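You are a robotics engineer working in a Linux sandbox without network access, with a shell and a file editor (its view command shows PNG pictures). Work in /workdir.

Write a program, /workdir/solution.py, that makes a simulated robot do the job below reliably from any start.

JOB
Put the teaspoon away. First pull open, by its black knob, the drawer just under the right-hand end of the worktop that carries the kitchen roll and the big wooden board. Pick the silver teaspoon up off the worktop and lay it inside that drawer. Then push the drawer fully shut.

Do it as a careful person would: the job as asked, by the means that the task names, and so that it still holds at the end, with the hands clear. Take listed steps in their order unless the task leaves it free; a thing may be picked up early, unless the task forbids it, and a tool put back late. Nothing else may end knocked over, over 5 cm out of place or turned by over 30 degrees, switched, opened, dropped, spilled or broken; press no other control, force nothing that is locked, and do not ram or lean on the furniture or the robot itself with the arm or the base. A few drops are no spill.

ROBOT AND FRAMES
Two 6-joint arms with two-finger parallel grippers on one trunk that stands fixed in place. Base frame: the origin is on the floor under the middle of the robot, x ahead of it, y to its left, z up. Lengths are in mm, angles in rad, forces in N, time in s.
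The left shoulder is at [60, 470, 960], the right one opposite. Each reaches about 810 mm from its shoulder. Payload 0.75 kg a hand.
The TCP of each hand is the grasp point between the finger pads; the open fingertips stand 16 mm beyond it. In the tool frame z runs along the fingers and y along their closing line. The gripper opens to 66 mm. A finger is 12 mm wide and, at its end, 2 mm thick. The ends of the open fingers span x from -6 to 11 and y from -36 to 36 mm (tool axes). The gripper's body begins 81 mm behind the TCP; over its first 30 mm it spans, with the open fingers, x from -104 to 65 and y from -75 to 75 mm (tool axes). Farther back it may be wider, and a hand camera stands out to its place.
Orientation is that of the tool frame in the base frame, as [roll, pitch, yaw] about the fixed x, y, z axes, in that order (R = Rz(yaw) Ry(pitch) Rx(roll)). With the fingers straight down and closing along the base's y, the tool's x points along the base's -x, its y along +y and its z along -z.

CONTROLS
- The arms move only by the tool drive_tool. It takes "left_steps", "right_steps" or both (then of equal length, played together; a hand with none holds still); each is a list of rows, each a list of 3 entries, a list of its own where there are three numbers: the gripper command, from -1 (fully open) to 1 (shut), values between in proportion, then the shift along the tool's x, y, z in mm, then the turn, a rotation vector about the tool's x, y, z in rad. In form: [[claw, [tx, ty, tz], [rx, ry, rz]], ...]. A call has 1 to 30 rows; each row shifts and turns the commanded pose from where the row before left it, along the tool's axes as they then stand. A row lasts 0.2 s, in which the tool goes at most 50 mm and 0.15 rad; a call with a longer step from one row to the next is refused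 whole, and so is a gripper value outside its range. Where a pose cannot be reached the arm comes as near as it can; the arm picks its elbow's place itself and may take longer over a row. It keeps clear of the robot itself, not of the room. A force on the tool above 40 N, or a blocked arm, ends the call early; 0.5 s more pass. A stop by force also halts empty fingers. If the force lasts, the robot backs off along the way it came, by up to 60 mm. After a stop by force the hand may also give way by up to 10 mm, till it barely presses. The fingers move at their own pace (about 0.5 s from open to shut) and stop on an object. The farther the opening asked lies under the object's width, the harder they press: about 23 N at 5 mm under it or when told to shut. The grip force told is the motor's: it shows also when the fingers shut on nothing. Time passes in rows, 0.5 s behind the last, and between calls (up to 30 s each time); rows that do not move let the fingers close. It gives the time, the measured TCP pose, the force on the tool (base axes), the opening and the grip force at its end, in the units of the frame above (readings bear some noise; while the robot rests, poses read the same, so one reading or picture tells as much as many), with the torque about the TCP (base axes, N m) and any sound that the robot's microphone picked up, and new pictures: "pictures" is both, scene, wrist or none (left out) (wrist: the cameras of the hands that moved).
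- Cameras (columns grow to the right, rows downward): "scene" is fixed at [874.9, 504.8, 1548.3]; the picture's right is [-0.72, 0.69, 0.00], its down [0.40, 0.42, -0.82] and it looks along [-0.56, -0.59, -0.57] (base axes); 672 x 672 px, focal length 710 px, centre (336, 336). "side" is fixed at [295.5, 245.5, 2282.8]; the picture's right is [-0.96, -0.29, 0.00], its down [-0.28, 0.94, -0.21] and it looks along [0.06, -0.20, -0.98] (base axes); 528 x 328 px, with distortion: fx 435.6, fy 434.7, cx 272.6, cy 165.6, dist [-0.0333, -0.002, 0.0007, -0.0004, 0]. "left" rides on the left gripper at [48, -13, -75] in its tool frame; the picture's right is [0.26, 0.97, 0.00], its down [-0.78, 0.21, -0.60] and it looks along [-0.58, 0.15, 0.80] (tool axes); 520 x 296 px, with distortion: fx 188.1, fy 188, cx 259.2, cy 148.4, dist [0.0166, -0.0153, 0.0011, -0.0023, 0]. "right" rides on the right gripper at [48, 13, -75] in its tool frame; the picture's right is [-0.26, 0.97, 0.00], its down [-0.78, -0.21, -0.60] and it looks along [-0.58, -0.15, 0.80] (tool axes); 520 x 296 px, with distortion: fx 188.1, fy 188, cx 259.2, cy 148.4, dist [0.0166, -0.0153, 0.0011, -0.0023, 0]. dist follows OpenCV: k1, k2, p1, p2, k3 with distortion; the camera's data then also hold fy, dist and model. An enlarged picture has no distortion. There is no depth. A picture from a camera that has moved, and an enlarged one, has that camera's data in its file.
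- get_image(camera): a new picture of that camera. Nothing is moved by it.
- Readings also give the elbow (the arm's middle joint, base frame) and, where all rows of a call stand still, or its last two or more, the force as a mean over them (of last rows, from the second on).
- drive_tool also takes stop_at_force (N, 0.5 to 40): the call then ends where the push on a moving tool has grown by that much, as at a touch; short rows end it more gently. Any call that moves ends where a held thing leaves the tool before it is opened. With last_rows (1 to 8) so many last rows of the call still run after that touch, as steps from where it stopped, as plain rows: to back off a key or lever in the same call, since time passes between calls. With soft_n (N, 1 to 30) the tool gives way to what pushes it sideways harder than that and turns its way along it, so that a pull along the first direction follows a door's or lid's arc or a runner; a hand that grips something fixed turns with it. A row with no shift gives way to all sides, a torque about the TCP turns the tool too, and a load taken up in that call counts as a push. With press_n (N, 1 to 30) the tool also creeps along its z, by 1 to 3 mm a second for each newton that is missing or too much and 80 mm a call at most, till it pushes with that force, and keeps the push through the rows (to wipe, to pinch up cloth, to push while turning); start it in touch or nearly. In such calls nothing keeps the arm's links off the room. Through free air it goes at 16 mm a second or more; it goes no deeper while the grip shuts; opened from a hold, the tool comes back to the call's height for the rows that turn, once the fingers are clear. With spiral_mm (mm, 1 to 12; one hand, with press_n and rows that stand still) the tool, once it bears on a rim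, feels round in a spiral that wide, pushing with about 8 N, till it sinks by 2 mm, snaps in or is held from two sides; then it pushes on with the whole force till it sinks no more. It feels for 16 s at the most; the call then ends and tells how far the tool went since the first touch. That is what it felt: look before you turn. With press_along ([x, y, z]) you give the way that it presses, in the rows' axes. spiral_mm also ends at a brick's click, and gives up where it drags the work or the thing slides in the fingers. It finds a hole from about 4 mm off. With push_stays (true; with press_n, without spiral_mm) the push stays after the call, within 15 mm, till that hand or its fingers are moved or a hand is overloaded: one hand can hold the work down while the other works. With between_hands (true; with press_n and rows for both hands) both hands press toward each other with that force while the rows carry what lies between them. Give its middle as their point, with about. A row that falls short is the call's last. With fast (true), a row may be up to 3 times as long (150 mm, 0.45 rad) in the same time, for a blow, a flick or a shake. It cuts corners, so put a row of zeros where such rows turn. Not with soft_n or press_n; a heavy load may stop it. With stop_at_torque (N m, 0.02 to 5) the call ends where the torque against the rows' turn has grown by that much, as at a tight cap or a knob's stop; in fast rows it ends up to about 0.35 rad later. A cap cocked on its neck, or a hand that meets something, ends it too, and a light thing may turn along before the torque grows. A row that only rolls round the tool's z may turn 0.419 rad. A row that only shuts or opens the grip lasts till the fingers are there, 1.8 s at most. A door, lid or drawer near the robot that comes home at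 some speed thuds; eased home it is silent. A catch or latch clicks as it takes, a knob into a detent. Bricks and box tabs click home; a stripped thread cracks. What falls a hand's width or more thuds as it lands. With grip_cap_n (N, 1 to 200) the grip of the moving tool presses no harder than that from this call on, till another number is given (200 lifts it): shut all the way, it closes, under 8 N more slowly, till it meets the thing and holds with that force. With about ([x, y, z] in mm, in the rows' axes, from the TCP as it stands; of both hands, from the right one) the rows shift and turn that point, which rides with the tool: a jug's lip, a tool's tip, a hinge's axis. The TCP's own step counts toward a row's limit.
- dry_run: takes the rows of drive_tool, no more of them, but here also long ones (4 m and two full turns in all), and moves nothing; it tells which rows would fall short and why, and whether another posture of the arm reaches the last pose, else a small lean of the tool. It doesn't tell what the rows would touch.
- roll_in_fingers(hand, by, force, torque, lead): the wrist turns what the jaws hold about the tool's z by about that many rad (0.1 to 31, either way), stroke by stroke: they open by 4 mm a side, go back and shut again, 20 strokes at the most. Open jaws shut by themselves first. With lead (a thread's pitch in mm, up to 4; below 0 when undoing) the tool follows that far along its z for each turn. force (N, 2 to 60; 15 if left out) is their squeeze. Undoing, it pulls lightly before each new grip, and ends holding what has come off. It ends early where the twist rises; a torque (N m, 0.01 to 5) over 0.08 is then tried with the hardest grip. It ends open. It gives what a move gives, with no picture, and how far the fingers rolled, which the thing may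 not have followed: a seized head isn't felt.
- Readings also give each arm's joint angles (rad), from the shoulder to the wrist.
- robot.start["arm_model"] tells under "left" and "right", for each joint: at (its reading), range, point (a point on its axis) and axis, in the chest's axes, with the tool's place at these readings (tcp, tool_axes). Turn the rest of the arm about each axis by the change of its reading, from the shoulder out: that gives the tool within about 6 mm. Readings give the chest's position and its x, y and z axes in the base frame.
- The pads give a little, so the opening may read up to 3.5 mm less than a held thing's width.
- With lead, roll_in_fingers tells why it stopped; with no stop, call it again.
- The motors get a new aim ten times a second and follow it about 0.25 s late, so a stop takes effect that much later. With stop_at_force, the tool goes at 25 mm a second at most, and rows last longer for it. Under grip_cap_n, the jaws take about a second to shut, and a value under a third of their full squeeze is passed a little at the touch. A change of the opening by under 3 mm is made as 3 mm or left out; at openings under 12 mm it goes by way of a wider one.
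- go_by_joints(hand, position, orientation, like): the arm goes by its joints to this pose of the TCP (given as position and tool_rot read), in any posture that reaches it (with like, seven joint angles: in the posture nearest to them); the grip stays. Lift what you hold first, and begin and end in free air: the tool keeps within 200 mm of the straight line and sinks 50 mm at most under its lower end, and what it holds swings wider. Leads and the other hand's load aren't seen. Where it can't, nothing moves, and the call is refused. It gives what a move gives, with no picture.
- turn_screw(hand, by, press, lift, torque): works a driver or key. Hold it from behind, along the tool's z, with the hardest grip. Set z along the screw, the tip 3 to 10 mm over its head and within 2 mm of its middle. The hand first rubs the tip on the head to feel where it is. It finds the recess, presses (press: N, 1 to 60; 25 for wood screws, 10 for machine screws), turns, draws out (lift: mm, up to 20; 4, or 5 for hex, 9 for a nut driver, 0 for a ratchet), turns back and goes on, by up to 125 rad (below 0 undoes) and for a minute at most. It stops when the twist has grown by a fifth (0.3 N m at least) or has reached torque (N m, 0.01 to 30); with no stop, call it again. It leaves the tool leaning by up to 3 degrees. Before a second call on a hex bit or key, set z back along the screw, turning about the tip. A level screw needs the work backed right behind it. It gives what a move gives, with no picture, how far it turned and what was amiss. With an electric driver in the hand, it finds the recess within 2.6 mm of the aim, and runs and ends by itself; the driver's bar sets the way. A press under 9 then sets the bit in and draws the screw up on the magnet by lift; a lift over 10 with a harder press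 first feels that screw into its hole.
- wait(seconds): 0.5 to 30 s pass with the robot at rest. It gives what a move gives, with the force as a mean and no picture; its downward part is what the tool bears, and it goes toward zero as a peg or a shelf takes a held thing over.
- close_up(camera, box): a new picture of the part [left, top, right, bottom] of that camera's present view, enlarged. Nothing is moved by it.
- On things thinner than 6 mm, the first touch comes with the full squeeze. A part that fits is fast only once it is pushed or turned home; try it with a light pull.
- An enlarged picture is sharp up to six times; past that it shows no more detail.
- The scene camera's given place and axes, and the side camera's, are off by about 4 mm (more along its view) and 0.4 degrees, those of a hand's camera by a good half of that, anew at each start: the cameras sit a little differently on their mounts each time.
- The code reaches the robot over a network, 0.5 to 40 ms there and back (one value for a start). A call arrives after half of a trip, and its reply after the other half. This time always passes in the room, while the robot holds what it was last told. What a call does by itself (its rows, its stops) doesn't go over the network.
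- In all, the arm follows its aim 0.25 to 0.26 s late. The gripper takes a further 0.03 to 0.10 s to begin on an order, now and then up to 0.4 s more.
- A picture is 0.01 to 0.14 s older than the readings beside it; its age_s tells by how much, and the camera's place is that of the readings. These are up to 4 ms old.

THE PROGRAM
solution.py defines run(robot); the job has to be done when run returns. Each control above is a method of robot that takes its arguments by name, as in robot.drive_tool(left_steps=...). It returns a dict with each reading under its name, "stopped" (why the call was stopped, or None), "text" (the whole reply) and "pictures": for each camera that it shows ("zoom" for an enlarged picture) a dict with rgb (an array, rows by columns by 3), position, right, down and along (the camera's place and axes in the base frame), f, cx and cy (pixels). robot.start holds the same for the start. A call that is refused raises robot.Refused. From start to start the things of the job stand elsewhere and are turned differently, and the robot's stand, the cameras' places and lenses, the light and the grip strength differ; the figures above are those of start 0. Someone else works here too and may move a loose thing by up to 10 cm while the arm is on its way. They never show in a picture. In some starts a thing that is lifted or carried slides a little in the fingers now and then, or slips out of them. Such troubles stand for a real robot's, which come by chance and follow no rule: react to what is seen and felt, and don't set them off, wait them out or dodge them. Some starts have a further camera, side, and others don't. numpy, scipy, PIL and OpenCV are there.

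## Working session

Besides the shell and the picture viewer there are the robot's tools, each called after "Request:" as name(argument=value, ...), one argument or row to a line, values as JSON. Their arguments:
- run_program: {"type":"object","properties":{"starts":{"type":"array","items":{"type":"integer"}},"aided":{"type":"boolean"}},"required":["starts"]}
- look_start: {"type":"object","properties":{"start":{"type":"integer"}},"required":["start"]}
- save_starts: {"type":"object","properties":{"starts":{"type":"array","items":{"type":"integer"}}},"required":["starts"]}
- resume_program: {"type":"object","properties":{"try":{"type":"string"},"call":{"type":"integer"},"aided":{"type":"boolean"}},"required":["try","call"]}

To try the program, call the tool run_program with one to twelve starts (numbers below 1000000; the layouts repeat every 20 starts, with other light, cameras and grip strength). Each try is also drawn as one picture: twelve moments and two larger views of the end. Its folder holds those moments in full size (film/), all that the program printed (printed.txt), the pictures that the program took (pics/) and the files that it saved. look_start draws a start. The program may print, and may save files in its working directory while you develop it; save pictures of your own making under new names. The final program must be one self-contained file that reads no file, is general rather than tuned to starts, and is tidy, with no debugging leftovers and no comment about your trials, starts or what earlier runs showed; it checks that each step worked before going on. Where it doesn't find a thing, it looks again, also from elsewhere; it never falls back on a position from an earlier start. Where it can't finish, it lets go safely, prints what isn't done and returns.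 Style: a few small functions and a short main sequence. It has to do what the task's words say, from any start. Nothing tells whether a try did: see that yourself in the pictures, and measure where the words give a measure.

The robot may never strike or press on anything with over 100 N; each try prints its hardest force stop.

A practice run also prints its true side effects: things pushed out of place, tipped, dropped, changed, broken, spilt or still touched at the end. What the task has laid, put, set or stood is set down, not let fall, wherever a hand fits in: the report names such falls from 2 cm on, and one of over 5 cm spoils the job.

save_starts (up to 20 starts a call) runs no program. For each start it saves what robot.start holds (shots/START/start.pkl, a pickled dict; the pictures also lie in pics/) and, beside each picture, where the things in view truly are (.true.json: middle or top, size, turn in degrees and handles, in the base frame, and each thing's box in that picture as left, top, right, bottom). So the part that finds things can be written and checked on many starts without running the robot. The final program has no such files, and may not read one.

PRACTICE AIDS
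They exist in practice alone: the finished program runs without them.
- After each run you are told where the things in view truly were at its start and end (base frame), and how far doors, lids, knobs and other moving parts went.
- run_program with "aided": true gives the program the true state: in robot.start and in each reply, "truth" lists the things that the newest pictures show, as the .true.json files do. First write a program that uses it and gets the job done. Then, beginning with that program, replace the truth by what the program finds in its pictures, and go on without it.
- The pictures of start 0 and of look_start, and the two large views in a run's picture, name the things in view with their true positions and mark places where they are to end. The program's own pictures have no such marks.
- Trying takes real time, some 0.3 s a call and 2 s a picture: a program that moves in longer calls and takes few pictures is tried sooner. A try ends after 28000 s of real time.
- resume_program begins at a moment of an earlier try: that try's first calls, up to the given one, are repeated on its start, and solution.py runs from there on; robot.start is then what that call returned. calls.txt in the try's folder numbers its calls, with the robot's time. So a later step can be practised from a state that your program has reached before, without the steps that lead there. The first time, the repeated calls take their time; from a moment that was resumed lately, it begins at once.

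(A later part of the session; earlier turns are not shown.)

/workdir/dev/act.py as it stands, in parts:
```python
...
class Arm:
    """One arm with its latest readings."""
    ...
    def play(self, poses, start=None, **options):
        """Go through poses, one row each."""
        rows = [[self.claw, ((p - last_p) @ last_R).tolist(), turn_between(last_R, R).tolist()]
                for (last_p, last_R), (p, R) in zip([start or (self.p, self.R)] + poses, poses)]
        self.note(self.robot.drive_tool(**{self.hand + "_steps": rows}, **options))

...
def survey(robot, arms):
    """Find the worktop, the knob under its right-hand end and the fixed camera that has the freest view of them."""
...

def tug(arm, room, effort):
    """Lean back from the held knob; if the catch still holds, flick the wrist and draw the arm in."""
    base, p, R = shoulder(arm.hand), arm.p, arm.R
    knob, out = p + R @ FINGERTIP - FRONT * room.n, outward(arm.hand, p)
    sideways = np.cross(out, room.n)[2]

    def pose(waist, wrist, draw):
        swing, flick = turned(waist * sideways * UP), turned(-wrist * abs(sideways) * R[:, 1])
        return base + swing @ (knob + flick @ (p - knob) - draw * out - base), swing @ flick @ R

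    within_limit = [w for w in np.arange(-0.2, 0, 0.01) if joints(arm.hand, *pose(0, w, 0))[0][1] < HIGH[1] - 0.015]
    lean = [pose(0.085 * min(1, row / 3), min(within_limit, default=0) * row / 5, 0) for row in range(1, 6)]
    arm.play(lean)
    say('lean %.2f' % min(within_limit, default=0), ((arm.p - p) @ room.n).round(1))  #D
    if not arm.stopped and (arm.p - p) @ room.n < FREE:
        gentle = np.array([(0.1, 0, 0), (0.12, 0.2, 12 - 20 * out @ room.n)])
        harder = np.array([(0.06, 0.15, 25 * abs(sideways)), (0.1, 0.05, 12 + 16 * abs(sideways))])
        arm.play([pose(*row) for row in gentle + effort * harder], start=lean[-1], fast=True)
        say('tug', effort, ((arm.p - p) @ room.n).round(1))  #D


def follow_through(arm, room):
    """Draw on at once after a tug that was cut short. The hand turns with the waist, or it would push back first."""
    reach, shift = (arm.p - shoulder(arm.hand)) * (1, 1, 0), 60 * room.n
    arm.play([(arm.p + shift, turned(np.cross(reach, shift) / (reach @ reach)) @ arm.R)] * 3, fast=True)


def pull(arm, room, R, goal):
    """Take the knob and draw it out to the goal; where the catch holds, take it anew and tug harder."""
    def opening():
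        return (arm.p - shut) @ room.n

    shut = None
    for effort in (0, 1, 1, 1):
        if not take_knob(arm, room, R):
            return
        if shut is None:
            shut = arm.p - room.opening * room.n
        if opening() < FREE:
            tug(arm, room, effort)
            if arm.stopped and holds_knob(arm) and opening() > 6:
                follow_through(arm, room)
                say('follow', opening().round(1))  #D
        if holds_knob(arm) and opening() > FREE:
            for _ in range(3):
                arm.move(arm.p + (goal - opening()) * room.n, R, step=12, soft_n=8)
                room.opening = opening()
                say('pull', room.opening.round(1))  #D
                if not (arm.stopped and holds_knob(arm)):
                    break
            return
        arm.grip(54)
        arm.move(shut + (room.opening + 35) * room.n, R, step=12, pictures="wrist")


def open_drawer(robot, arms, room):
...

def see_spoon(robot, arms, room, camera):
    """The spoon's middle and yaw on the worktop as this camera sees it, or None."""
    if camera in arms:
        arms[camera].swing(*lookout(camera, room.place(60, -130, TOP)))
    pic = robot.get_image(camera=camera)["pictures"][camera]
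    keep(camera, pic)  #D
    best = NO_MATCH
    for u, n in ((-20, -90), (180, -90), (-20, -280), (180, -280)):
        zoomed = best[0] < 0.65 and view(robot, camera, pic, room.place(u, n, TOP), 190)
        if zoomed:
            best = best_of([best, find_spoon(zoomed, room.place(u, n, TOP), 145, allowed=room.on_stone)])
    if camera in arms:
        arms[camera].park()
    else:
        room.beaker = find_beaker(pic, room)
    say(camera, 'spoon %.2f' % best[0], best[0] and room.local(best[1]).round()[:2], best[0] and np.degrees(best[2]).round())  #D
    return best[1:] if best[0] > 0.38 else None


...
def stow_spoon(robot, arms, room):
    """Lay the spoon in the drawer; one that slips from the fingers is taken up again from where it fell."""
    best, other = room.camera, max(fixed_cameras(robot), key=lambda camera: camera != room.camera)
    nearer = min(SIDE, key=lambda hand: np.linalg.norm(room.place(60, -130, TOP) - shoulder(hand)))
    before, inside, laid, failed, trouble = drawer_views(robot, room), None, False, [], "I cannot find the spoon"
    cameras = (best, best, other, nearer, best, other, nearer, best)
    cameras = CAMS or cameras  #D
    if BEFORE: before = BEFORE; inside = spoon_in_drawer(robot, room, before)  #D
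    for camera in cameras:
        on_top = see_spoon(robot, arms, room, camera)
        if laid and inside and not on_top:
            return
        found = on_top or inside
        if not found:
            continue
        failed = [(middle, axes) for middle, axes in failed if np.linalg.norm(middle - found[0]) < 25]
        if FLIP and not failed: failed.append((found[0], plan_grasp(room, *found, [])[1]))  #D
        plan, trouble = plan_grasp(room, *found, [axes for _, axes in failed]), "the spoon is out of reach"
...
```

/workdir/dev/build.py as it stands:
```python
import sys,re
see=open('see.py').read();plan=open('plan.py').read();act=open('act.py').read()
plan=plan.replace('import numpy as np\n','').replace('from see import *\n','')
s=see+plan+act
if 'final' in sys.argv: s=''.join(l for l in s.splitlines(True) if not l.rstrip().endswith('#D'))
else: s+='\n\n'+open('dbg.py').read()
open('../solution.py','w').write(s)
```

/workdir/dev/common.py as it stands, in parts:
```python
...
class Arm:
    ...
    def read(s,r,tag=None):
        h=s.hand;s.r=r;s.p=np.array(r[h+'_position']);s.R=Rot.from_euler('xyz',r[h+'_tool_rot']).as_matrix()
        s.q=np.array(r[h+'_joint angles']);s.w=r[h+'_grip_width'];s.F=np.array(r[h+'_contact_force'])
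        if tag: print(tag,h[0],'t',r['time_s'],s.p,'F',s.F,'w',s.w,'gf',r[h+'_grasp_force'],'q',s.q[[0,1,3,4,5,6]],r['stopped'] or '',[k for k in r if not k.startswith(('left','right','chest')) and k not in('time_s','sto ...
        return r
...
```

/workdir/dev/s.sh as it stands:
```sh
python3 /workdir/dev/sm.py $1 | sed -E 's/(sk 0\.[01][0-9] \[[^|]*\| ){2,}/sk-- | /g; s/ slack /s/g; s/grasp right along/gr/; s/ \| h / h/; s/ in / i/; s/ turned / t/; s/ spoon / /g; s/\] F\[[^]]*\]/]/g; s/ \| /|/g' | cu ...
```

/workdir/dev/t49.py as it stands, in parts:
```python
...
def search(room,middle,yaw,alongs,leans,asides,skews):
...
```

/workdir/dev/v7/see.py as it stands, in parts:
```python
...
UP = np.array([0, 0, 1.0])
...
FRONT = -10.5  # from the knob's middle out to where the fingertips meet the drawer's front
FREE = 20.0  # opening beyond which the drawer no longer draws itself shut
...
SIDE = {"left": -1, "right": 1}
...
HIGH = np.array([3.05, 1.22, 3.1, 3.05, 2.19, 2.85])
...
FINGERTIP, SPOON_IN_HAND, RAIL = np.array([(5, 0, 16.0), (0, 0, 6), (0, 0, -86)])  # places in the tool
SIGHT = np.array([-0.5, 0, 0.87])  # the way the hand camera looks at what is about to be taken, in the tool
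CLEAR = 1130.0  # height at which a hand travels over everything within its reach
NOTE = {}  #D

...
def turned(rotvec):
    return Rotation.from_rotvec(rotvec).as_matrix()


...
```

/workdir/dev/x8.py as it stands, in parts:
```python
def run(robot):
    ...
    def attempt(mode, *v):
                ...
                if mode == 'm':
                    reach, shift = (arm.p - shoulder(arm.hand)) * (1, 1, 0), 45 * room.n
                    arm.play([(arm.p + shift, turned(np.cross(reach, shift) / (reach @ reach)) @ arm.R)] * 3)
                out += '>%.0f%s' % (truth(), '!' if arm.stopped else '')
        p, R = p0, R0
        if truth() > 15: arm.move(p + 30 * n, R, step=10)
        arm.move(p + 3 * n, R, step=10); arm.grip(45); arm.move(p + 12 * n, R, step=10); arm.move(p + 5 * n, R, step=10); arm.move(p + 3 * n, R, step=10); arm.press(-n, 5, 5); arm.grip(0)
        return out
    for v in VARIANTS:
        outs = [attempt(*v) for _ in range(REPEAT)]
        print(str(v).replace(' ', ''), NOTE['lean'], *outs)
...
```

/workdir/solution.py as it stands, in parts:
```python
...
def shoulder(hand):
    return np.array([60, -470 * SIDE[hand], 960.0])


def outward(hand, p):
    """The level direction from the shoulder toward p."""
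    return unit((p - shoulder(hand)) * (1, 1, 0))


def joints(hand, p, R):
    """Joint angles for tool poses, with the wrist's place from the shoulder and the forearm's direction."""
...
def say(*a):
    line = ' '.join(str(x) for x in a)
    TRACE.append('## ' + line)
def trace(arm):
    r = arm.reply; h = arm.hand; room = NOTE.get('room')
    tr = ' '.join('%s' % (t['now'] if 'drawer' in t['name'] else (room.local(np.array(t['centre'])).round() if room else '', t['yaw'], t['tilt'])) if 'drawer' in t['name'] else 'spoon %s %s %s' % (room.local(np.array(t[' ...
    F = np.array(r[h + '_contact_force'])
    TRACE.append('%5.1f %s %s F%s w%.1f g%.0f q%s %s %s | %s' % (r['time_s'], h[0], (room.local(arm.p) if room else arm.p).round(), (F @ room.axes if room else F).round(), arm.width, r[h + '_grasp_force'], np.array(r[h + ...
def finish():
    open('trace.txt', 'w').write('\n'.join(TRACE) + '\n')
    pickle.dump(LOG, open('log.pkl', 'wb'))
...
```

Request:
resume_program(
  try="095_start409",
  call=18,
  aided=true,
)

```text
start 409: the program ran to its end; ended at 548 s after 487 calls; force stops 58, the hardest at 74 N; side effects: far1 drawer is still touched; picture: runs/097_start409/film.png
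truly, at the start (base frame, mm): cutlery drawer middle [781.0, -236.0, 763.0], slid to 0.0 (shut 0.0, open 410.0); teaspoon middle [647.0, -107.0, 917.0], turned -140.0 degrees; magnetic planner middle [-5.0, -952.0, 1070.0], turned 135.0 degrees; toddler beaker middle [595.0, -395.0, 953.0], turned -135.0 degrees
truly, at the end (base frame, mm): cutlery drawer middle [781.0, -236.0, 763.0], slid to -0.0 (shut 0.0, open 410.0); teaspoon middle [647.0, -107.0, 917.0], turned -140.0 degrees; toddler beaker middle [595.0, -395.0, 953.0], turned -135.0 degrees; cereal cupboard door middle [647.0, -102.0, 410.0], turned to 0.0 degrees (shut 0.0, open 100.0)
truly, parts that move: cutlery drawer slides from 0 (shut) to 410 (open) mm: 0 at the start, 0 to 47.3 on the way, -0 at the end; cereal cupboard door turns from 0 (shut) to 100 (open) degrees: 0 at the start, 0 to 0 on the way, 0 at the end
('w',0.085,0.25,(0.12,-0.25,0),(0.16,0.1,16)) (-19,0.25) r4:1@40 r2:28@48>23 r5:1@40 r2:39@59>0 r2:26@49>25
('s',0.085,0.25,(0.12,-0.25,0),(0.16,0.1,16)) (-17,0.25) r2:30@57>1 r5:1@40 r2:34@50>22 r2:1@50 r2:24@61>1
('k',0.085,0.25,(0.12,-0.25,0),(0.16,0.1,16)) (-18,0.25) r5:1@40 r2:21@48>34 r2:36@49>1 r2:42@52>1 r2:24@48>38
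('m',0.085,0.25,(0.12,-0.25,0),(0.16,0.1,16)) (-3,0.25) r2:22@48>34 r2:37@53>1 r2:25@49>33 r2:31@74>18 r5:1@40
('k',0.085,0.25,(0.12,-0.25,0),(0.16,0.0,16)) (-15,0.25) r2:31@54>38 r2:28@55>37 r2:0@47 r2:0c@46 r2:33@72>47!
('k',0.085,0.25,(0.12,-0.25,0),(0.16,-0.25,16)) (-17,0.25) r2:0@52 r2:1@48 r2:1@48 r2:1@56 r2:1@53
('k',0.085,0.25,(0.12,-0.25,0),(0.16,0.1,0)) (-16,0.25) r2:1@40>1! r2:1@40>1! r2:1@40>1! r2:1@40>1! r2:1@40>1!
('k',0.085,0.15,(0.12,-0.15,0),(0.16,0.1,16)) (-15,0.15) r2:25@56>36 r2:24@54>37 r2:28@54>37 r5:1@40 r2:26@49>37
('k',0.085,0.25,(0.085,-0.25,0),(0.12,0.0,16)) (-17,0.25) r5:1@40 r2:0@47 r2:11@57>1! r2:0@48 r2:0@46
('k',0.085,0.25,(0.16,-0.25,0),(0.22,0.0,16)) (-20,0.25) r2:26@52>37 r2:0@46 r2:0c@46 r2:0@47 r2:0@48
```

```bash
cd /workdir/dev && for r in 095_start408 093_start392 093_start393; do t=$(grep -B1 -m1 "## held" ../runs/$r/trace.txt | head -1 | awk '{print $1}'); echo $r $t $(grep " $t s" ../runs/$r/calls.txt); done
cat > v8.txt <<'E'
REPEAT = 6
VARIANTS = [
 ('f', 0.085, -0.2, (0.16, 0.35, 25), (0.22, 0.45, 43)),
 ('f', 0.085, 0.15, (0.12, -0.15, 0), (0.16, 0.1, 16)),
 ('f', 0.07, 0.15, (0.12, -0.15, 0), (0.16, 0.1, 22)),
 ('f', 0.07, 0.1, (0.12, -0.15, 0), (0.16, 0.1, 16)),
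 ('f', 0.07, 0.1, (0.12, -0.25, 0), (0.16, 0.05, 16)),
 ('f', 0.07, 0.0, (0.12, -0.15, 0), (0.16, 0.1, 16)),
]
E
python3 build.py && cat x8.py v8.txt >> ../solution.py
```

```text
095_start408 27.7 17 27.7 s drive_tool
093_start392 26.6 16 26.6 s drive_tool
093_start393 27.7 17 27.7 s drive_tool
```

Request:
resume_program(
  try="095_start408",
  call=17,
  aided=true,
)

```text
start 408: the program ran to its end; ended at 450 s after 357 calls; force stops 41, the hardest at 76 N; side effects: far1 drawer is still touched; picture: runs/098_start408/film.png
truly, at the start (base frame, mm): cutlery drawer middle [710.0, -236.0, 763.0], slid to 0.0 (shut 0.0, open 410.0); teaspoon middle [528.0, -227.0, 917.0], turned 114.0 degrees; magnetic planner middle [-76.0, -952.0, 1070.0], turned 135.0 degrees
truly, at the end (base frame, mm): cutlery drawer middle [710.0, -236.0, 763.0], slid to -0.0 (shut 0.0, open 410.0); teaspoon middle [528.0, -227.0, 917.0], turned 114.0 degrees; toddler beaker middle [566.0, -353.0, 953.0], turned -135.0 degrees; cereal cupboard door middle [576.0, -102.0, 410.0], turned to 0.0 degrees (shut 0.0, open 100.0)
truly, parts that move: cutlery drawer slides from 0 (shut) to 410 (open) mm: 0 at the start, 0 to 50.4 on the way, -0 at the end; cereal cupboard door turns from 0 (shut) to 100 (open) degrees: 0 at the start, 0 to 0 on the way, 0 at the end
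('f',0.085,-0.2,(0.16,0.35,25),(0.22,0.45,43)) (-26,-0.20) r2:0@52 r2:0@47 r2:0@48 r2:0@51 r2:0@55 r2:0@49
('f',0.085,0.15,(0.12,-0.15,0),(0.16,0.1,16)) (-15,0.15) r2:25@50>48 r2:30@57>49 r2:32@60>50 r5:1@40 r2:2@48 r2:5@48>2
('f',0.07,0.15,(0.12,-0.15,0),(0.16,0.1,22)) (-4,0.15) r2:0c@49 r2:0@46 r2:23@76>48 r2:1@44 r2:23@72>48 r5:1@40
('f',0.07,0.1,(0.12,-0.15,0),(0.16,0.1,16)) (-13,0.10) r2:0c@45 r2:24@59>47 r2:35@59>50 r2:27@53>48 r2:33@56>48 r2:22@60>50
('f',0.07,0.1,(0.12,-0.25,0),(0.16,0.05,16)) (-10,0.10) r2:30@53>49 r2:33@55>49 r2:25@48>47 r2:25@58>49 r2:0@42 r2:0c@45
('f',0.07,0.0,(0.12,-0.15,0),(0.16,0.1,16)) (-15,0.00) r2:0@44 r2:22@58>10 r2:0@46 r2:24@58>47 r2:28@52>46 r2:18@48>4
```

Request:
resume_program(
  try="093_start392",
  call=16,
  aided=true,
)

```text
start 392: the program ran to its end; ended at 403 s after 348 calls; force stops 41, the hardest at 50 N; side effects: far1 drawer is still touched; picture: runs/099_start392/film.png
truly, at the start (base frame, mm): cutlery drawer middle [675.0, -272.0, 763.0], slid to 0.0 (shut 0.0, open 410.0); teaspoon middle [622.0, -209.0, 917.0], turned -39.0 degrees; toddler beaker middle [467.0, -368.0, 953.0], turned -135.0 degrees
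truly, at the end (base frame, mm): cutlery drawer middle [675.0, -272.0, 763.0], slid to -0.0 (shut 0.0, open 410.0); teaspoon middle [622.0, -209.0, 917.0], turned -39.0 degrees; toddler beaker middle [467.0, -368.0, 953.0], turned -135.0 degrees; cereal cupboard door middle [541.0, -138.0, 410.0], turned to 0.0 degrees (shut 0.0, open 100.0)
truly, parts that move: cutlery drawer slides from 0 (shut) to 410 (open) mm: 0 at the start, 0 to 54.1 on the way, -0 at the end; cereal cupboard door turns from 0 (shut) to 100 (open) degrees: 0 at the start, 0 to 0 on the way, 0 at the end
('f',0.085,-0.2,(0.16,0.35,25),(0.22,0.45,43)) (-24,-0.20) r2:44@50>6! r2:-0c@43 r2:5@42>2 r2:37@43>7 r2:54@48>0! r2:39@47>0!
('f',0.085,0.15,(0.12,-0.15,0),(0.16,0.1,16)) (-13,0.15) r2:0c@40 r2:18@40>2 r2:22@40>2 r2:3@40 r2:16@40>2 r2:21@40>52
('f',0.07,0.15,(0.12,-0.15,0),(0.16,0.1,22)) (-11,0.15) r2:0c@40 r2:0c@42 r2:0@42 r2:0@42 r2:46@42>3 r2:-0c@42
('f',0.07,0.1,(0.12,-0.15,0),(0.16,0.1,16)) (-10,0.10) r2:8@40>2 r2:18@41>2 r2:20@40>10 r2:14@41>2 r2:22@40>2 r2:1@40
('f',0.07,0.1,(0.12,-0.25,0),(0.16,0.05,16)) (-10,0.10) r2:3@40>1! r2:0c@40 r2:16@40>2 r2:20@40>6 r2:21@41>2 r2:20@40>4
('f',0.07,0.0,(0.12,-0.15,0),(0.16,0.1,16)) (-18,0.00) r2:0c@42 r2:0c@40 r2:2@40>2 r2:34@40>46! r2:0c@40 r2:0c@43
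```

Request:
resume_program(
  try="095_start409",
  call=18,
  aided=true,
)

```text
start 409: the program ran to its end; ended at 402 s after 355 calls; force stops 35, the hardest at 63 N; side effects: far1 drawer is still touched; picture: runs/100_start409/film.png
truly, at the start (base frame, mm): cutlery drawer middle [781.0, -236.0, 763.0], slid to 0.0 (shut 0.0, open 410.0); teaspoon middle [647.0, -107.0, 917.0], turned -140.0 degrees; magnetic planner middle [-5.0, -952.0, 1070.0], turned 135.0 degrees; toddler beaker middle [595.0, -395.0, 953.0], turned -135.0 degrees
truly, at the end (base frame, mm): cutlery drawer middle [781.0, -236.0, 763.0], slid to -0.0 (shut 0.0, open 410.0); teaspoon middle [647.0, -107.0, 917.0], turned -140.0 degrees; toddler beaker middle [595.0, -395.0, 953.0], turned -135.0 degrees; cereal cupboard door middle [647.0, -102.0, 410.0], turned to 0.0 degrees (shut 0.0, open 100.0)
truly, parts that move: cutlery drawer slides from 0 (shut) to 410 (open) mm: 0 at the start, 0 to 50.9 on the way, -0 at the end; cereal cupboard door turns from 0 (shut) to 100 (open) degrees: 0 at the start, 0 to 0 on the way, 0 at the end
('f',0.085,-0.2,(0.16,0.35,25),(0.22,0.45,43)) (-19,-0.03) r2:0@60 r2:0@54 r2:0@57 r2:33@63>40 r2:1@49 r2:0@54
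('f',0.085,0.15,(0.12,-0.15,0),(0.16,0.1,16)) (-15,0.15) r2:25@49>44 r2:24@49>50 r2:26@56>46 r2:28@57>46 r2:30@54>45 r2:27@48>48
('f',0.07,0.15,(0.12,-0.15,0),(0.16,0.1,22)) (-13,0.15) r2:20@49>50 r2:0@47 r2:20@58>49 r2:9@48>1! r2:0@49 r2:0@47
('f',0.07,0.1,(0.12,-0.15,0),(0.16,0.1,16)) (-13,0.10) r2:28@57>47 r2:26@56>48 r2:30@48>47 r2:23@47>48 r2:27@55>47 r2:32@53>50
('f',0.07,0.1,(0.12,-0.25,0),(0.16,0.05,16)) (-13,0.10) 1 1 1 1 1 1
('f',0.07,0.0,(0.12,-0.15,0),(0.16,0.1,16)) (-16,0.00) 1 1 1 1 1 1
```

```bash
cd /workdir/dev && python3 - <<'E'
s=open('x8.py').read()
i=s.index("    for v in VARIANTS:")
s=s[:i]+'''    rng = np.random.default_rng(SEED)
    def draw():
        pre = round(rng.uniform(-0.2, 0.2), 2); a = round(rng.uniform(0.08, 0.2), 2)
        b = round(rng.uniform(-0.25, 0.0) if pre > 0 else rng.uniform(0, 0.35), 2)
        return ('f', round(rng.uniform(0.05, 0.095), 3), pre, (a, b, int(rng.choice([0, 0, 8, 16, 24]))),
                (round(a + rng.uniform(0, 0.12), 2), round(b + (rng.uniform(0.15, 0.38) if pre > 0 else rng.uniform(0, 0.3)), 2), int(rng.uniform(0, 40))))
    def good(o):
        m = re.search(r'>(-?\\d+)', o) or re.match(r'(?:r\\d:)?(-?\\d+)', o); f = re.search(r'@(\\d+)', o)
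        return bool(m) and int(m.group(1)) > 24 and 'X' not in o and not (f and int(f.group(1)) > 76)
    res = {v: [] for v in list(GIVEN) + [draw() for _ in range(COUNT)]}
    for rounds, keepn in ((1, len(res)), (1, len(res)), (2, 14), (4, 7)):
        top = sorted(res, key=lambda v: -sum(map(good, res[v])))[:keepn]
        for v in top:
            if res[v][:1] != ['refused']: res[v] += [attempt(*v) for _ in range(rounds)]
    print('first rounds', sum(good(o) for v in res for o in res[v][:2]), 'of', 2 * len(res))
    for v in sorted(top, key=lambda v: -sum(map(good, res[v]))):
        print(str(v[1:]).replace(' ', ''), sum(map(good, res[v])), *[o.replace('r2:', '') for o in res[v]])
HANDNAME = 'right'
'''
open('x9.py','w').write(s)
E
python3 build.py && cat x9.py >> ../solution.py && echo "SEED, COUNT, GIVEN = 1, 70, []" >> ../solution.py
```

```text
(no output)
```

Request:
resume_program(
  try="093_start392",
  call=16,
  aided=true,
)

```text
start 392: the program ran to its end; ended at 2003 s after 1857 calls; force stops 217, the hardest at 67 N; side effects: far1 drawer is still touched; picture: runs/101_start392/film.png
truly, at the start (base frame, mm): cutlery drawer middle [675.0, -272.0, 763.0], slid to 0.0 (shut 0.0, open 410.0); teaspoon middle [622.0, -209.0, 917.0], turned -39.0 degrees; toddler beaker middle [467.0, -368.0, 953.0], turned -135.0 degrees
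truly, at the end (base frame, mm): cutlery drawer middle [675.0, -272.0, 763.0], slid to -0.0 (shut 0.0, open 410.0); teaspoon middle [622.0, -209.0, 917.0], turned -39.0 degrees; toddler beaker middle [467.0, -368.0, 953.0], turned -135.0 degrees; cereal cupboard door middle [541.0, -138.0, 410.0], turned to 0.0 degrees (shut 0.0, open 100.0)
truly, parts that move: cutlery drawer slides from 0 (shut) to 410 (open) mm: 0 at the start, 0 to 64.2 on the way, -0 at the end; cereal cupboard door turns from 0 (shut) to 100 (open) degrees: 0 at the start, 0 to 0 on the way, 0 at the end
first rounds 7 of 140
(0.052,0.1,(0.16,-0.1,0),(0.21,0.21,6)) 5 20@40>54 26@40>56 22@40>52 1c@40 0c@40 24@40>51 19@40>53 23@40>5
(0.059,-0.08,(0.13,0.33,0),(0.22,0.44,25)) 4 32@49>47 8@43>2 -0@47X 24@67>52 45@47>43 0c@44 0@44X 42@50>45
(0.08,0.18,(0.19,-0.05,0),(0.29,0.32,0)) 4 29@40>52 21@40>9 14@40>2 32@40>47 -0c@40X 25@40>52 21@40>51 -0@40X
(0.091,0.1,(0.13,-0.2,0),(0.17,0.18,10)) 2 22@40>53 19@40>52 0@40 1c@40 18@40>2 9@40>1! 0@40 9@40>2
(0.084,-0.13,(0.19,0.06,0),(0.23,0.23,37)) 2 49@52>30! 8@45>1 36@50>32! 43@49>9 26@49>1 6@42>1 9@45>1 4@44>2
(0.093,0.0,(0.19,0.05,0),(0.24,0.3,16)) 0 0c@40 18@40>2 12@40>2 0c@40 0c@40 1@40 0@40 0c@40
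(0.074,0.02,(0.08,-0.06,0),(0.12,0.27,12)) 0 0@42 0@40 0@42 0@43X 0@40 0@40 0@40 0@40
```

```bash
cd /workdir/dev && python3 - <<'E'
s=open('act.py').read(); t=open('see.py').read()
def rep(a,b):
    global s
    assert s.count(a)==1,(s.count(a),a)
    s=s.replace(a,b)
i=s.index('def tug(arm'); j=s.index('def follow_through')
s=s[:i]+'''def tug(arm, room, steps):
    """Lean back from the held knob; if the catch still holds, flick the wrist and draw the arm in."""
    base, p, R = shoulder(arm.hand), arm.p, arm.R
    knob, out = p + R @ FINGERTIP - FRONT * room.n, outward(arm.hand, p)
    sideways = np.cross(out, room.n)[2]

    def pose(waist, wrist, draw):
        swing, flick = turned(waist * sideways * UP), turned(-wrist * abs(sideways) * R[:, 1])
        return base + swing @ (knob + flick @ (p - knob) - draw * out - base), swing @ flick @ R

    within_limit = [w for w in np.arange(-0.2, 0, 0.01) if joints(arm.hand, *pose(0, w, 0))[0][1] < HIGH[1] - 0.015]
    steps = np.maximum(steps, (0, min(within_limit, default=0), 0)) * (1, 1, abs(sideways))
    steps[-1, 2] -= 28 * out @ room.n
    lean = [pose(*steps[0] * (min(1, row / 3), row / 5, 0)) for row in range(1, 6)]
    arm.play(lean)
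    say('lean %.2f' % steps[0, 1], ((arm.p - p) @ room.n).round(1))  #D
    if not arm.stopped and (arm.p - p) @ room.n < FREE:
        arm.play([pose(*step) for step in steps[1:]], start=lean[-1], fast=True)
        say('tug %.2f' % steps[2, 0], ((arm.p - p) @ room.n).round(1))  #D


'''+s[j:]
rep('where the catch holds, take it anew and tug harder.','where the catch holds, take it anew and tug another way.')
rep('    for effort in (0, 1, 1, 1):\n','    for steps in TUGS:\n')
rep('tug(arm, room, effort)','tug(arm, room, steps)')
rep('''def see_spoon(robot, arms, room, camera):
    """The spoon's middle and yaw on the worktop as this camera sees it, or None."""''','''def see_spoon(robot, arms, room, camera, least):
    """The spoon's middle and yaw on the worktop as this camera sees it, or None if no match scores over least."""''')
rep('return best[1:] if best[0] > 0.38 else None','return best[1:] if best[0] > least else None')
rep('on_top = see_spoon(robot, arms, room, camera)','on_top = see_spoon(robot, arms, room, camera, 0.48 if inside else 0.38)')
a='''CLEAR = 1130.0  # height at which a hand travels over everything within its reach
'''
assert a in t
t=t.replace(a,a+'''
# A steady pull by the soft arm does not free a stiff catch, so these tugs are tried in turn. Each is a lean and the two
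# steps of a flick, given as (turn of the waist, turn of the hand about the knob, draw toward the shoulder).
TUGS = [[(0.085, -0.2, 0), (0.1, 0, 0), (0.12, 0.2, 11)],
        [(0.07, 0.1, 0), (0.12, -0.05, 0), (0.16, 0.2, 11)],
        [(0.05, 0.1, 0), (0.16, 0, 0), (0.21, 0.31, 2)],
        [(0.085, -0.2, 0), (0.16, 0.15, 25), (0.22, 0.25, 39)]]
''')
open('act.py','w').write(s); open('see.py','w').write(t)
E
grep -h -A14 "## stroke left 0 [01]->" ../runs/0[6-9]*/trace.txt >/dev/null; python3 - <<'E'
import glob
for f in sorted(glob.glob('/workdir/runs/0[6-9]*/trace.txt')):
    h=None;o=[]
    for l in open(f):
        if l.startswith('## stroke'): h=l.split()[2]
        if l.startswith('## tug') and h=='left': o.append('/'.join(l.split()[2:]))
    if o: print(f.split('/')[-2],*o,end=' | ')
E
python3 build.py && cat >> ../solution.py <<'E'

def run(robot):
    arms = {hand: Arm(robot, hand) for hand in SIDE}
    try:
        room = survey(robot, arms)
        open_drawer(robot, arms, room)
    except Stuck as e: print(e)
    finally: finish()
E
```

```text
067_start43 12/9.7 | 067_start53 12/29.3 | 068_start203 12/25.7 | 068_start208 12/28.0 | 073_start53 0/27.6 | 075_start213 0/28.5 | 075_start223 0/27.2 | 078_start304 0/31.9 | 079_start304 0/33.9 | 082_start330 0/28.5 | 082_start339 0/26.9 | 083_start343 0/26.4 | 083_start346 0/26.2 | 083_start348 0/28.5 | 084_start363 0/27.1 | 084_start365 0/28.3 | 085_start363 0/27.0 | 086_start343 0/26.4 | 093_start393 0/28.4 | 095_start403 0/26.5 | 095_start406 0/26.8 | 095_start408 0/28.2 | 
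```

Request:
run_program(
  starts=[409,408,392,393,389,201],
  aided=true,
)

```text
start 409: the program ran to its end; ended at 87 s after 51 calls; force stops 2, the hardest at 49 N; side effects: none; picture: runs/102_start409/film.png
truly, at the start (base frame, mm): cutlery drawer middle [781.0, -236.0, 763.0], slid to 0.0 (shut 0.0, open 410.0); teaspoon middle [647.0, -107.0, 917.0], turned -140.0 degrees; magnetic planner middle [-5.0, -952.0, 1070.0], turned 135.0 degrees; toddler beaker middle [595.0, -395.0, 953.0], turned -135.0 degrees
truly, at the end (base frame, mm): cutlery drawer middle [586.0, -41.0, 763.0], slid to 275.7 (shut 0.0, open 410.0); teaspoon middle [647.0, -107.0, 917.0], turned -140.0 degrees; far1 drawer top [637.0, -92.0, 736.0], turned -135.0 degrees; magnetic planner middle [-5.0, -952.0, 1070.0], turned 135.0 degrees
truly, parts that move: cutlery drawer slides from 0 (shut) to 410 (open) mm: 0 at the start, 0 to 275.7 on the way, 275.7 at the end; cereal cupboard door turns from 0 (shut) to 100 (open) degrees: 0 at the start, 0 to 0 on the way, 0 at the end

start 408: the program ran to its end; ended at 89 s after 49 calls; force stops 2, the hardest at 58 N; side effects: none; picture: runs/102_start408/film.png
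truly, at the start (base frame, mm): cutlery drawer middle [710.0, -236.0, 763.0], slid to 0.0 (shut 0.0, open 410.0); teaspoon middle [528.0, -227.0, 917.0], turned 114.0 degrees; magnetic planner middle [-76.0, -952.0, 1070.0], turned 135.0 degrees
truly, at the end (base frame, mm): cutlery drawer middle [513.0, -39.0, 763.0], slid to 278.2 (shut 0.0, open 410.0); teaspoon middle [528.0, -227.0, 917.0], turned 114.0 degrees; far1 drawer top [564.0, -90.0, 736.0], turned -135.0 degrees; magnetic planner middle [-76.0, -952.0, 1070.0], turned 135.0 degrees
truly, parts that move: cutlery drawer slides from 0 (shut) to 410 (open) mm: 0 at the start, 0 to 278.2 on the way, 278.2 at the end; cereal cupboard door turns from 0 (shut) to 100 (open) degrees: 0 at the start, 0 to 0 on the way, 0 at the end

start 392: the program ran to its end; ended at 168 s after 103 calls; force stops 6, the hardest at 60 N; side effects: none; picture: runs/102_start392/film.png
truly, at the start (base frame, mm): cutlery drawer middle [675.0, -272.0, 763.0], slid to 0.0 (shut 0.0, open 410.0); teaspoon middle [622.0, -209.0, 917.0], turned -39.0 degrees; toddler beaker middle [467.0, -368.0, 953.0], turned -135.0 degrees
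truly, at the end (base frame, mm): cutlery drawer middle [497.0, -94.0, 763.0], slid to 251.6 (shut 0.0, open 410.0); teaspoon middle [622.0, -209.0, 917.0], turned -39.0 degrees; far1 drawer top [548.0, -145.0, 736.0], turned -135.0 degrees; toddler beaker middle [467.0, -368.0, 953.0], turned -135.0 degrees
truly, parts that move: cutlery drawer slides from 0 (shut) to 410 (open) mm: 0 at the start, 0 to 251.6 on the way, 251.6 at the end; cereal cupboard door turns from 0 (shut) to 100 (open) degrees: 0 at the start, 0 to 0 on the way, 0 at the end

start 393: the program ran to its end; ended at 106 s after 64 calls; force stops 4, the hardest at 40 N; side effects: none; picture: runs/102_start393/film.png
truly, at the start (base frame, mm): cutlery drawer middle [710.0, -236.0, 763.0], slid to 0.0 (shut 0.0, open 410.0); teaspoon middle [679.0, -269.0, 917.0], turned -90.0 degrees; toddler beaker middle [639.0, -469.0, 953.0], turned -135.0 degrees
truly, at the end (base frame, mm): cutlery drawer middle [517.0, -43.0, 763.0], slid to 273.3 (shut 0.0, open 410.0); teaspoon middle [679.0, -269.0, 917.0], turned -90.0 degrees; far1 drawer top [568.0, -94.0, 736.0], turned -135.0 degrees; magnetic planner middle [-76.0, -952.0, 1070.0], turned 135.0 degrees
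truly, parts that move: cutlery drawer slides from 0 (shut) to 410 (open) mm: 0 at the start, 0 to 273.3 on the way, 273.3 at the end; cereal cupboard door turns from 0 (shut) to 100 (open) degrees: 0 at the start, 0 to 0 on the way, 0 at the end

start 389: the program ran to its end; ended at 76 s after 42 calls; force stops 1, the hardest at 40 N; side effects: none; picture: runs/102_start389/film.png
truly, at the start (base frame, mm): cutlery drawer middle [781.0, -236.0, 763.0], slid to 0.0 (shut 0.0, open 410.0); teaspoon middle [647.0, -107.0, 917.0], turned -140.0 degrees; magnetic planner middle [-5.0, -952.0, 1070.0], turned 135.0 degrees; toddler beaker middle [595.0, -395.0, 953.0], turned -135.0 degrees
truly, at the end (base frame, mm): cutlery drawer middle [586.0, -41.0, 763.0], slid to 275.2 (shut 0.0, open 410.0); teaspoon middle [647.0, -107.0, 917.0], turned -140.0 degrees; far1 drawer top [637.0, -92.0, 736.0], turned -135.0 degrees; magnetic planner middle [-5.0, -952.0, 1070.0], turned 135.0 degrees
truly, parts that move: cutlery drawer slides from 0 (shut) to 410 (open) mm: 0 at the start, 0 to 275.2 on the way, 275.2 at the end; cereal cupboard door turns from 0 (shut) to 100 (open) degrees: 0 at the start, 0 to 0 on the way, 0 at the end

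start 201: the program ran to its end; ended at 76 s after 41 calls; force stops 1, the hardest at 54 N; side effects: none; picture: runs/102_start201/film.png
truly, at the start (base frame, mm): cutlery drawer middle [745.0, -272.0, 763.0], slid to 0.0 (shut 0.0, open 410.0); teaspoon middle [634.0, -160.0, 917.0], turned -109.0 degrees; magnetic planner middle [-40.0, -988.0, 1070.0], turned 135.0 degrees
truly, at the end (base frame, mm): cutlery drawer middle [551.0, -78.0, 763.0], slid to 274.1 (shut 0.0, open 410.0); teaspoon middle [634.0, -160.0, 917.0], turned -109.0 degrees; far1 drawer top [602.0, -129.0, 736.0], turned -135.0 degrees; toddler beaker middle [524.0, -354.0, 953.0], turned -135.0 degrees; magnetic planner middle [-40.0, -988.0, 1070.0], turned 135.0 degrees
truly, parts that move: cutlery drawer slides from 0 (shut) to 410 (open) mm: 0 at the start, 0 to 274.2 on the way, 274.1 at the end; cereal cupboard door turns from 0 (shut) to 100 (open) degrees: 0 at the start, 0 to 0 on the way, 0 at the end
```

```bash
cd /workdir/dev && ./s.sh 102 2500 | sed -E 's/hk [0-9 ]+\|//g; s/\|w[0-9.]+ \[[^]]*\]//g; s/camera scene [^|]*\|//' | cut -c1-700
```

```text
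102_start201 sk 0.50 [2.9 -0.1/0.0|right 0 0->190s20 [-39 18]|lean -0.20 2.1/1.4|!F 54 N|tug 0.12 22.4/20.9|follow 47.4/45.9|pull 190.6/188.8|sk 0.50 [0.1 189.2/188.9|left 0 189->285s31 [33 12]|pull 277.6/274.2|sk 0.58 [0.5 274.3/274.1 
102_start389 sk 0.36 [7.3 1/0.0|right 0 0->158s5 [-48 21]|lean -0.19 9.8/8.0|!F 40 N|tug 0.12 54.2/42.4|follow 81.7/70.0|pull 168.4/154.4|sk 0.40 [0.4 151.6/154.4|left 0 152->285s23 [30 15]|pull 278.0/274.5|sk 0.43 [0.7 270.4/275.2 
102_start392 sk 0.51 [3.4 -0.7/0.0|right 0 0->146s19 [-24 21]|lean -0.20 2.1/1.5|!F 58 N|tug 0.12 -0.6/0.1|lean 0.10 2.0/1.3|!F 41 N|tug 0.16 22.9/20.4|follow 3.0/1.6|lean 0.10 0.9/0.8|!F 40 N|tug 0.21 24.7/23.9|follow 7.4/7.5|lean -0.20 2.0/1.5|!F 43 N|tug 0.22 1.2/0.0|sk 0.51 [-0 0/0.0|right 0 0->146s19 [-24 21]|lean -0.20 2.6/1.5|!F 60 N|tug 0.12 -0.1/0.0|lean 0.10 1.8/1.7|!F 42 N|tug 0.16 34.0/33.6|follow 46.8/46.6|pull 147.8/147.8|sk 0.51 [-0 147.8/147.8|left 0 148->263s25 [33 12]|pull 254.6/251.3|sk 0.56 [-0.2 250.9/251.6 
102_start393 sk 0.50 [-6.4 2.2/0.0|right 0 0->158s18 [-39 18]|lean -0.20 2.2/1.5|!F 40 N|tug 0.12 1.4/-0.0|lean 0.10 1.5/1.9|!F 40 N|tug 0.16 7.8/6.9|follow 1.9/1.7|lean 0.10 1.0/1.1|!F 40 N|tug 0.21 30.8/31.4|follow 48.2/49.2|!F 40 N|pull 141.3/142.6|pull 141.3/142.6|sk 0.52 [0.3 143.8/142.5|left 0 144->285s30 [33 12]|pull 278.0/272.8|sk 0.51 [-0.7 275.7/273.3 
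102_start408 sk 0.48 [3.2 -0.7/0.0|right 0 0->127s20 [-39 18]|lean -0.20 2.9/1.3|!F 48 N|tug 0.12 0.2/0.5|lean 0.10 1.9/1.2|!F 58 N|tug 0.16 23.1/22.0|follow 49.6/48.6|pull 126.6/124.9|sk 0.44 [-0 124.5/125.0|left 0 125->285s24 [33 12]|pull 278.5/277.4|sk 0.47 [-0.3 277.7/278.2 
102_start409 sk 0.37 [0.1 2.2/0.0|right 0 0->95s15 [-42 18]|lean -0.03 1.4/1.4|!F 47 N|tug 0.12 0.8/0.7|lean 0.10 1.6/1.2|!F 49 N|tug 0.16 22.5/22.1|follow 48.0/47.9|pull 95.6/95.3|sk 0.36 [-0.5 96.3/95.8|left 0 96->285s30 [24 12]|pull 279.3/275.3|sk 0.43 [0.4 276.4/275.7 
```

```bash
cd /workdir/dev && mkdir -p v8 && cp see.py plan.py act.py dbg.py v8/ && python3 build.py final && awk 'length>120' ../solution.py; grep -nE "NOTE|CAMS|FIXED|FLIP|BEFORE|say\(|keep\(|trace\(|truth|#D" ../solution.py; cd .. && python3 -c "import solution; print('ok')"; python3 -m pyflakes solution.py 2>&1 | head; cp solution.py dev/v8/solution_final.py; diff dev/v7/solution_final.py solution.py | grep -c '^[<>]'; sed -n '/^def stow_spoon/,$p' solution.py
```

```text
ok
python3.13: No module named pyflakes
88
def stow_spoon(robot, arms, room):
    """Lay the spoon in the drawer; one that slips from the fingers is taken up again from where it fell."""
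    best, other = room.camera, max(fixed_cameras(robot), key=lambda camera: camera != room.camera)
    nearer = min(SIDE, key=lambda hand: np.linalg.norm(room.place(60, -130, TOP) - shoulder(hand)))
    before, inside, laid, failed, trouble = drawer_views(robot, room), None, False, [], "I cannot find the spoon"
    cameras = (best, best, other, nearer, best, other, nearer, best)
    for camera in cameras:
        on_top = see_spoon(robot, arms, room, camera, 0.48 if inside else 0.38)
        if laid and inside and not on_top:
            return
        found = on_top or inside
        if not found:
            continue
        failed = [(middle, axes) for middle, axes in failed if np.linalg.norm(middle - found[0]) < 25]
        plan, trouble = plan_grasp(room, *found, [axes for _, axes in failed]), "the spoon is out of reach"
        if not plan:
            continue
        hand, R, along, direction = plan
        lifted = pick_spoon(arms[hand], *found, R, along)
        laid = lay_spoon(arms[hand], room, direction) if lifted else laid
        trouble = None if lifted and room.in_gap(arms[hand].p) else "I could not bring the spoon into the drawer"
        let_go(arms[hand])
        inside = spoon_in_drawer(robot, room, before)
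        failed.append((found[0], R))
    if inside and not laid:
        print("Not done: setting the spoon down. It slipped and fell into the drawer, and I cannot take it up again.")
    elif not inside and trouble:
        raise Stuck(trouble)
    elif not inside:
        print("The spoon left the fingers over the drawer and is not on the worktop, but I cannot see it inside.")


def run(robot):
    arms = {hand: Arm(robot, hand) for hand in SIDE}
    to_do = ["opening the drawer", "laying the spoon in the drawer", "shutting the drawer"]
    try:
        room = survey(robot, arms)
        for step in (open_drawer, stow_spoon, shut_drawer):
            step(robot, arms, room)
            to_do.pop(0)
    except (Stuck, robot.Refused) as reason:
        print(f"Not done: {', '.join(to_do)} ({reason}).")
```

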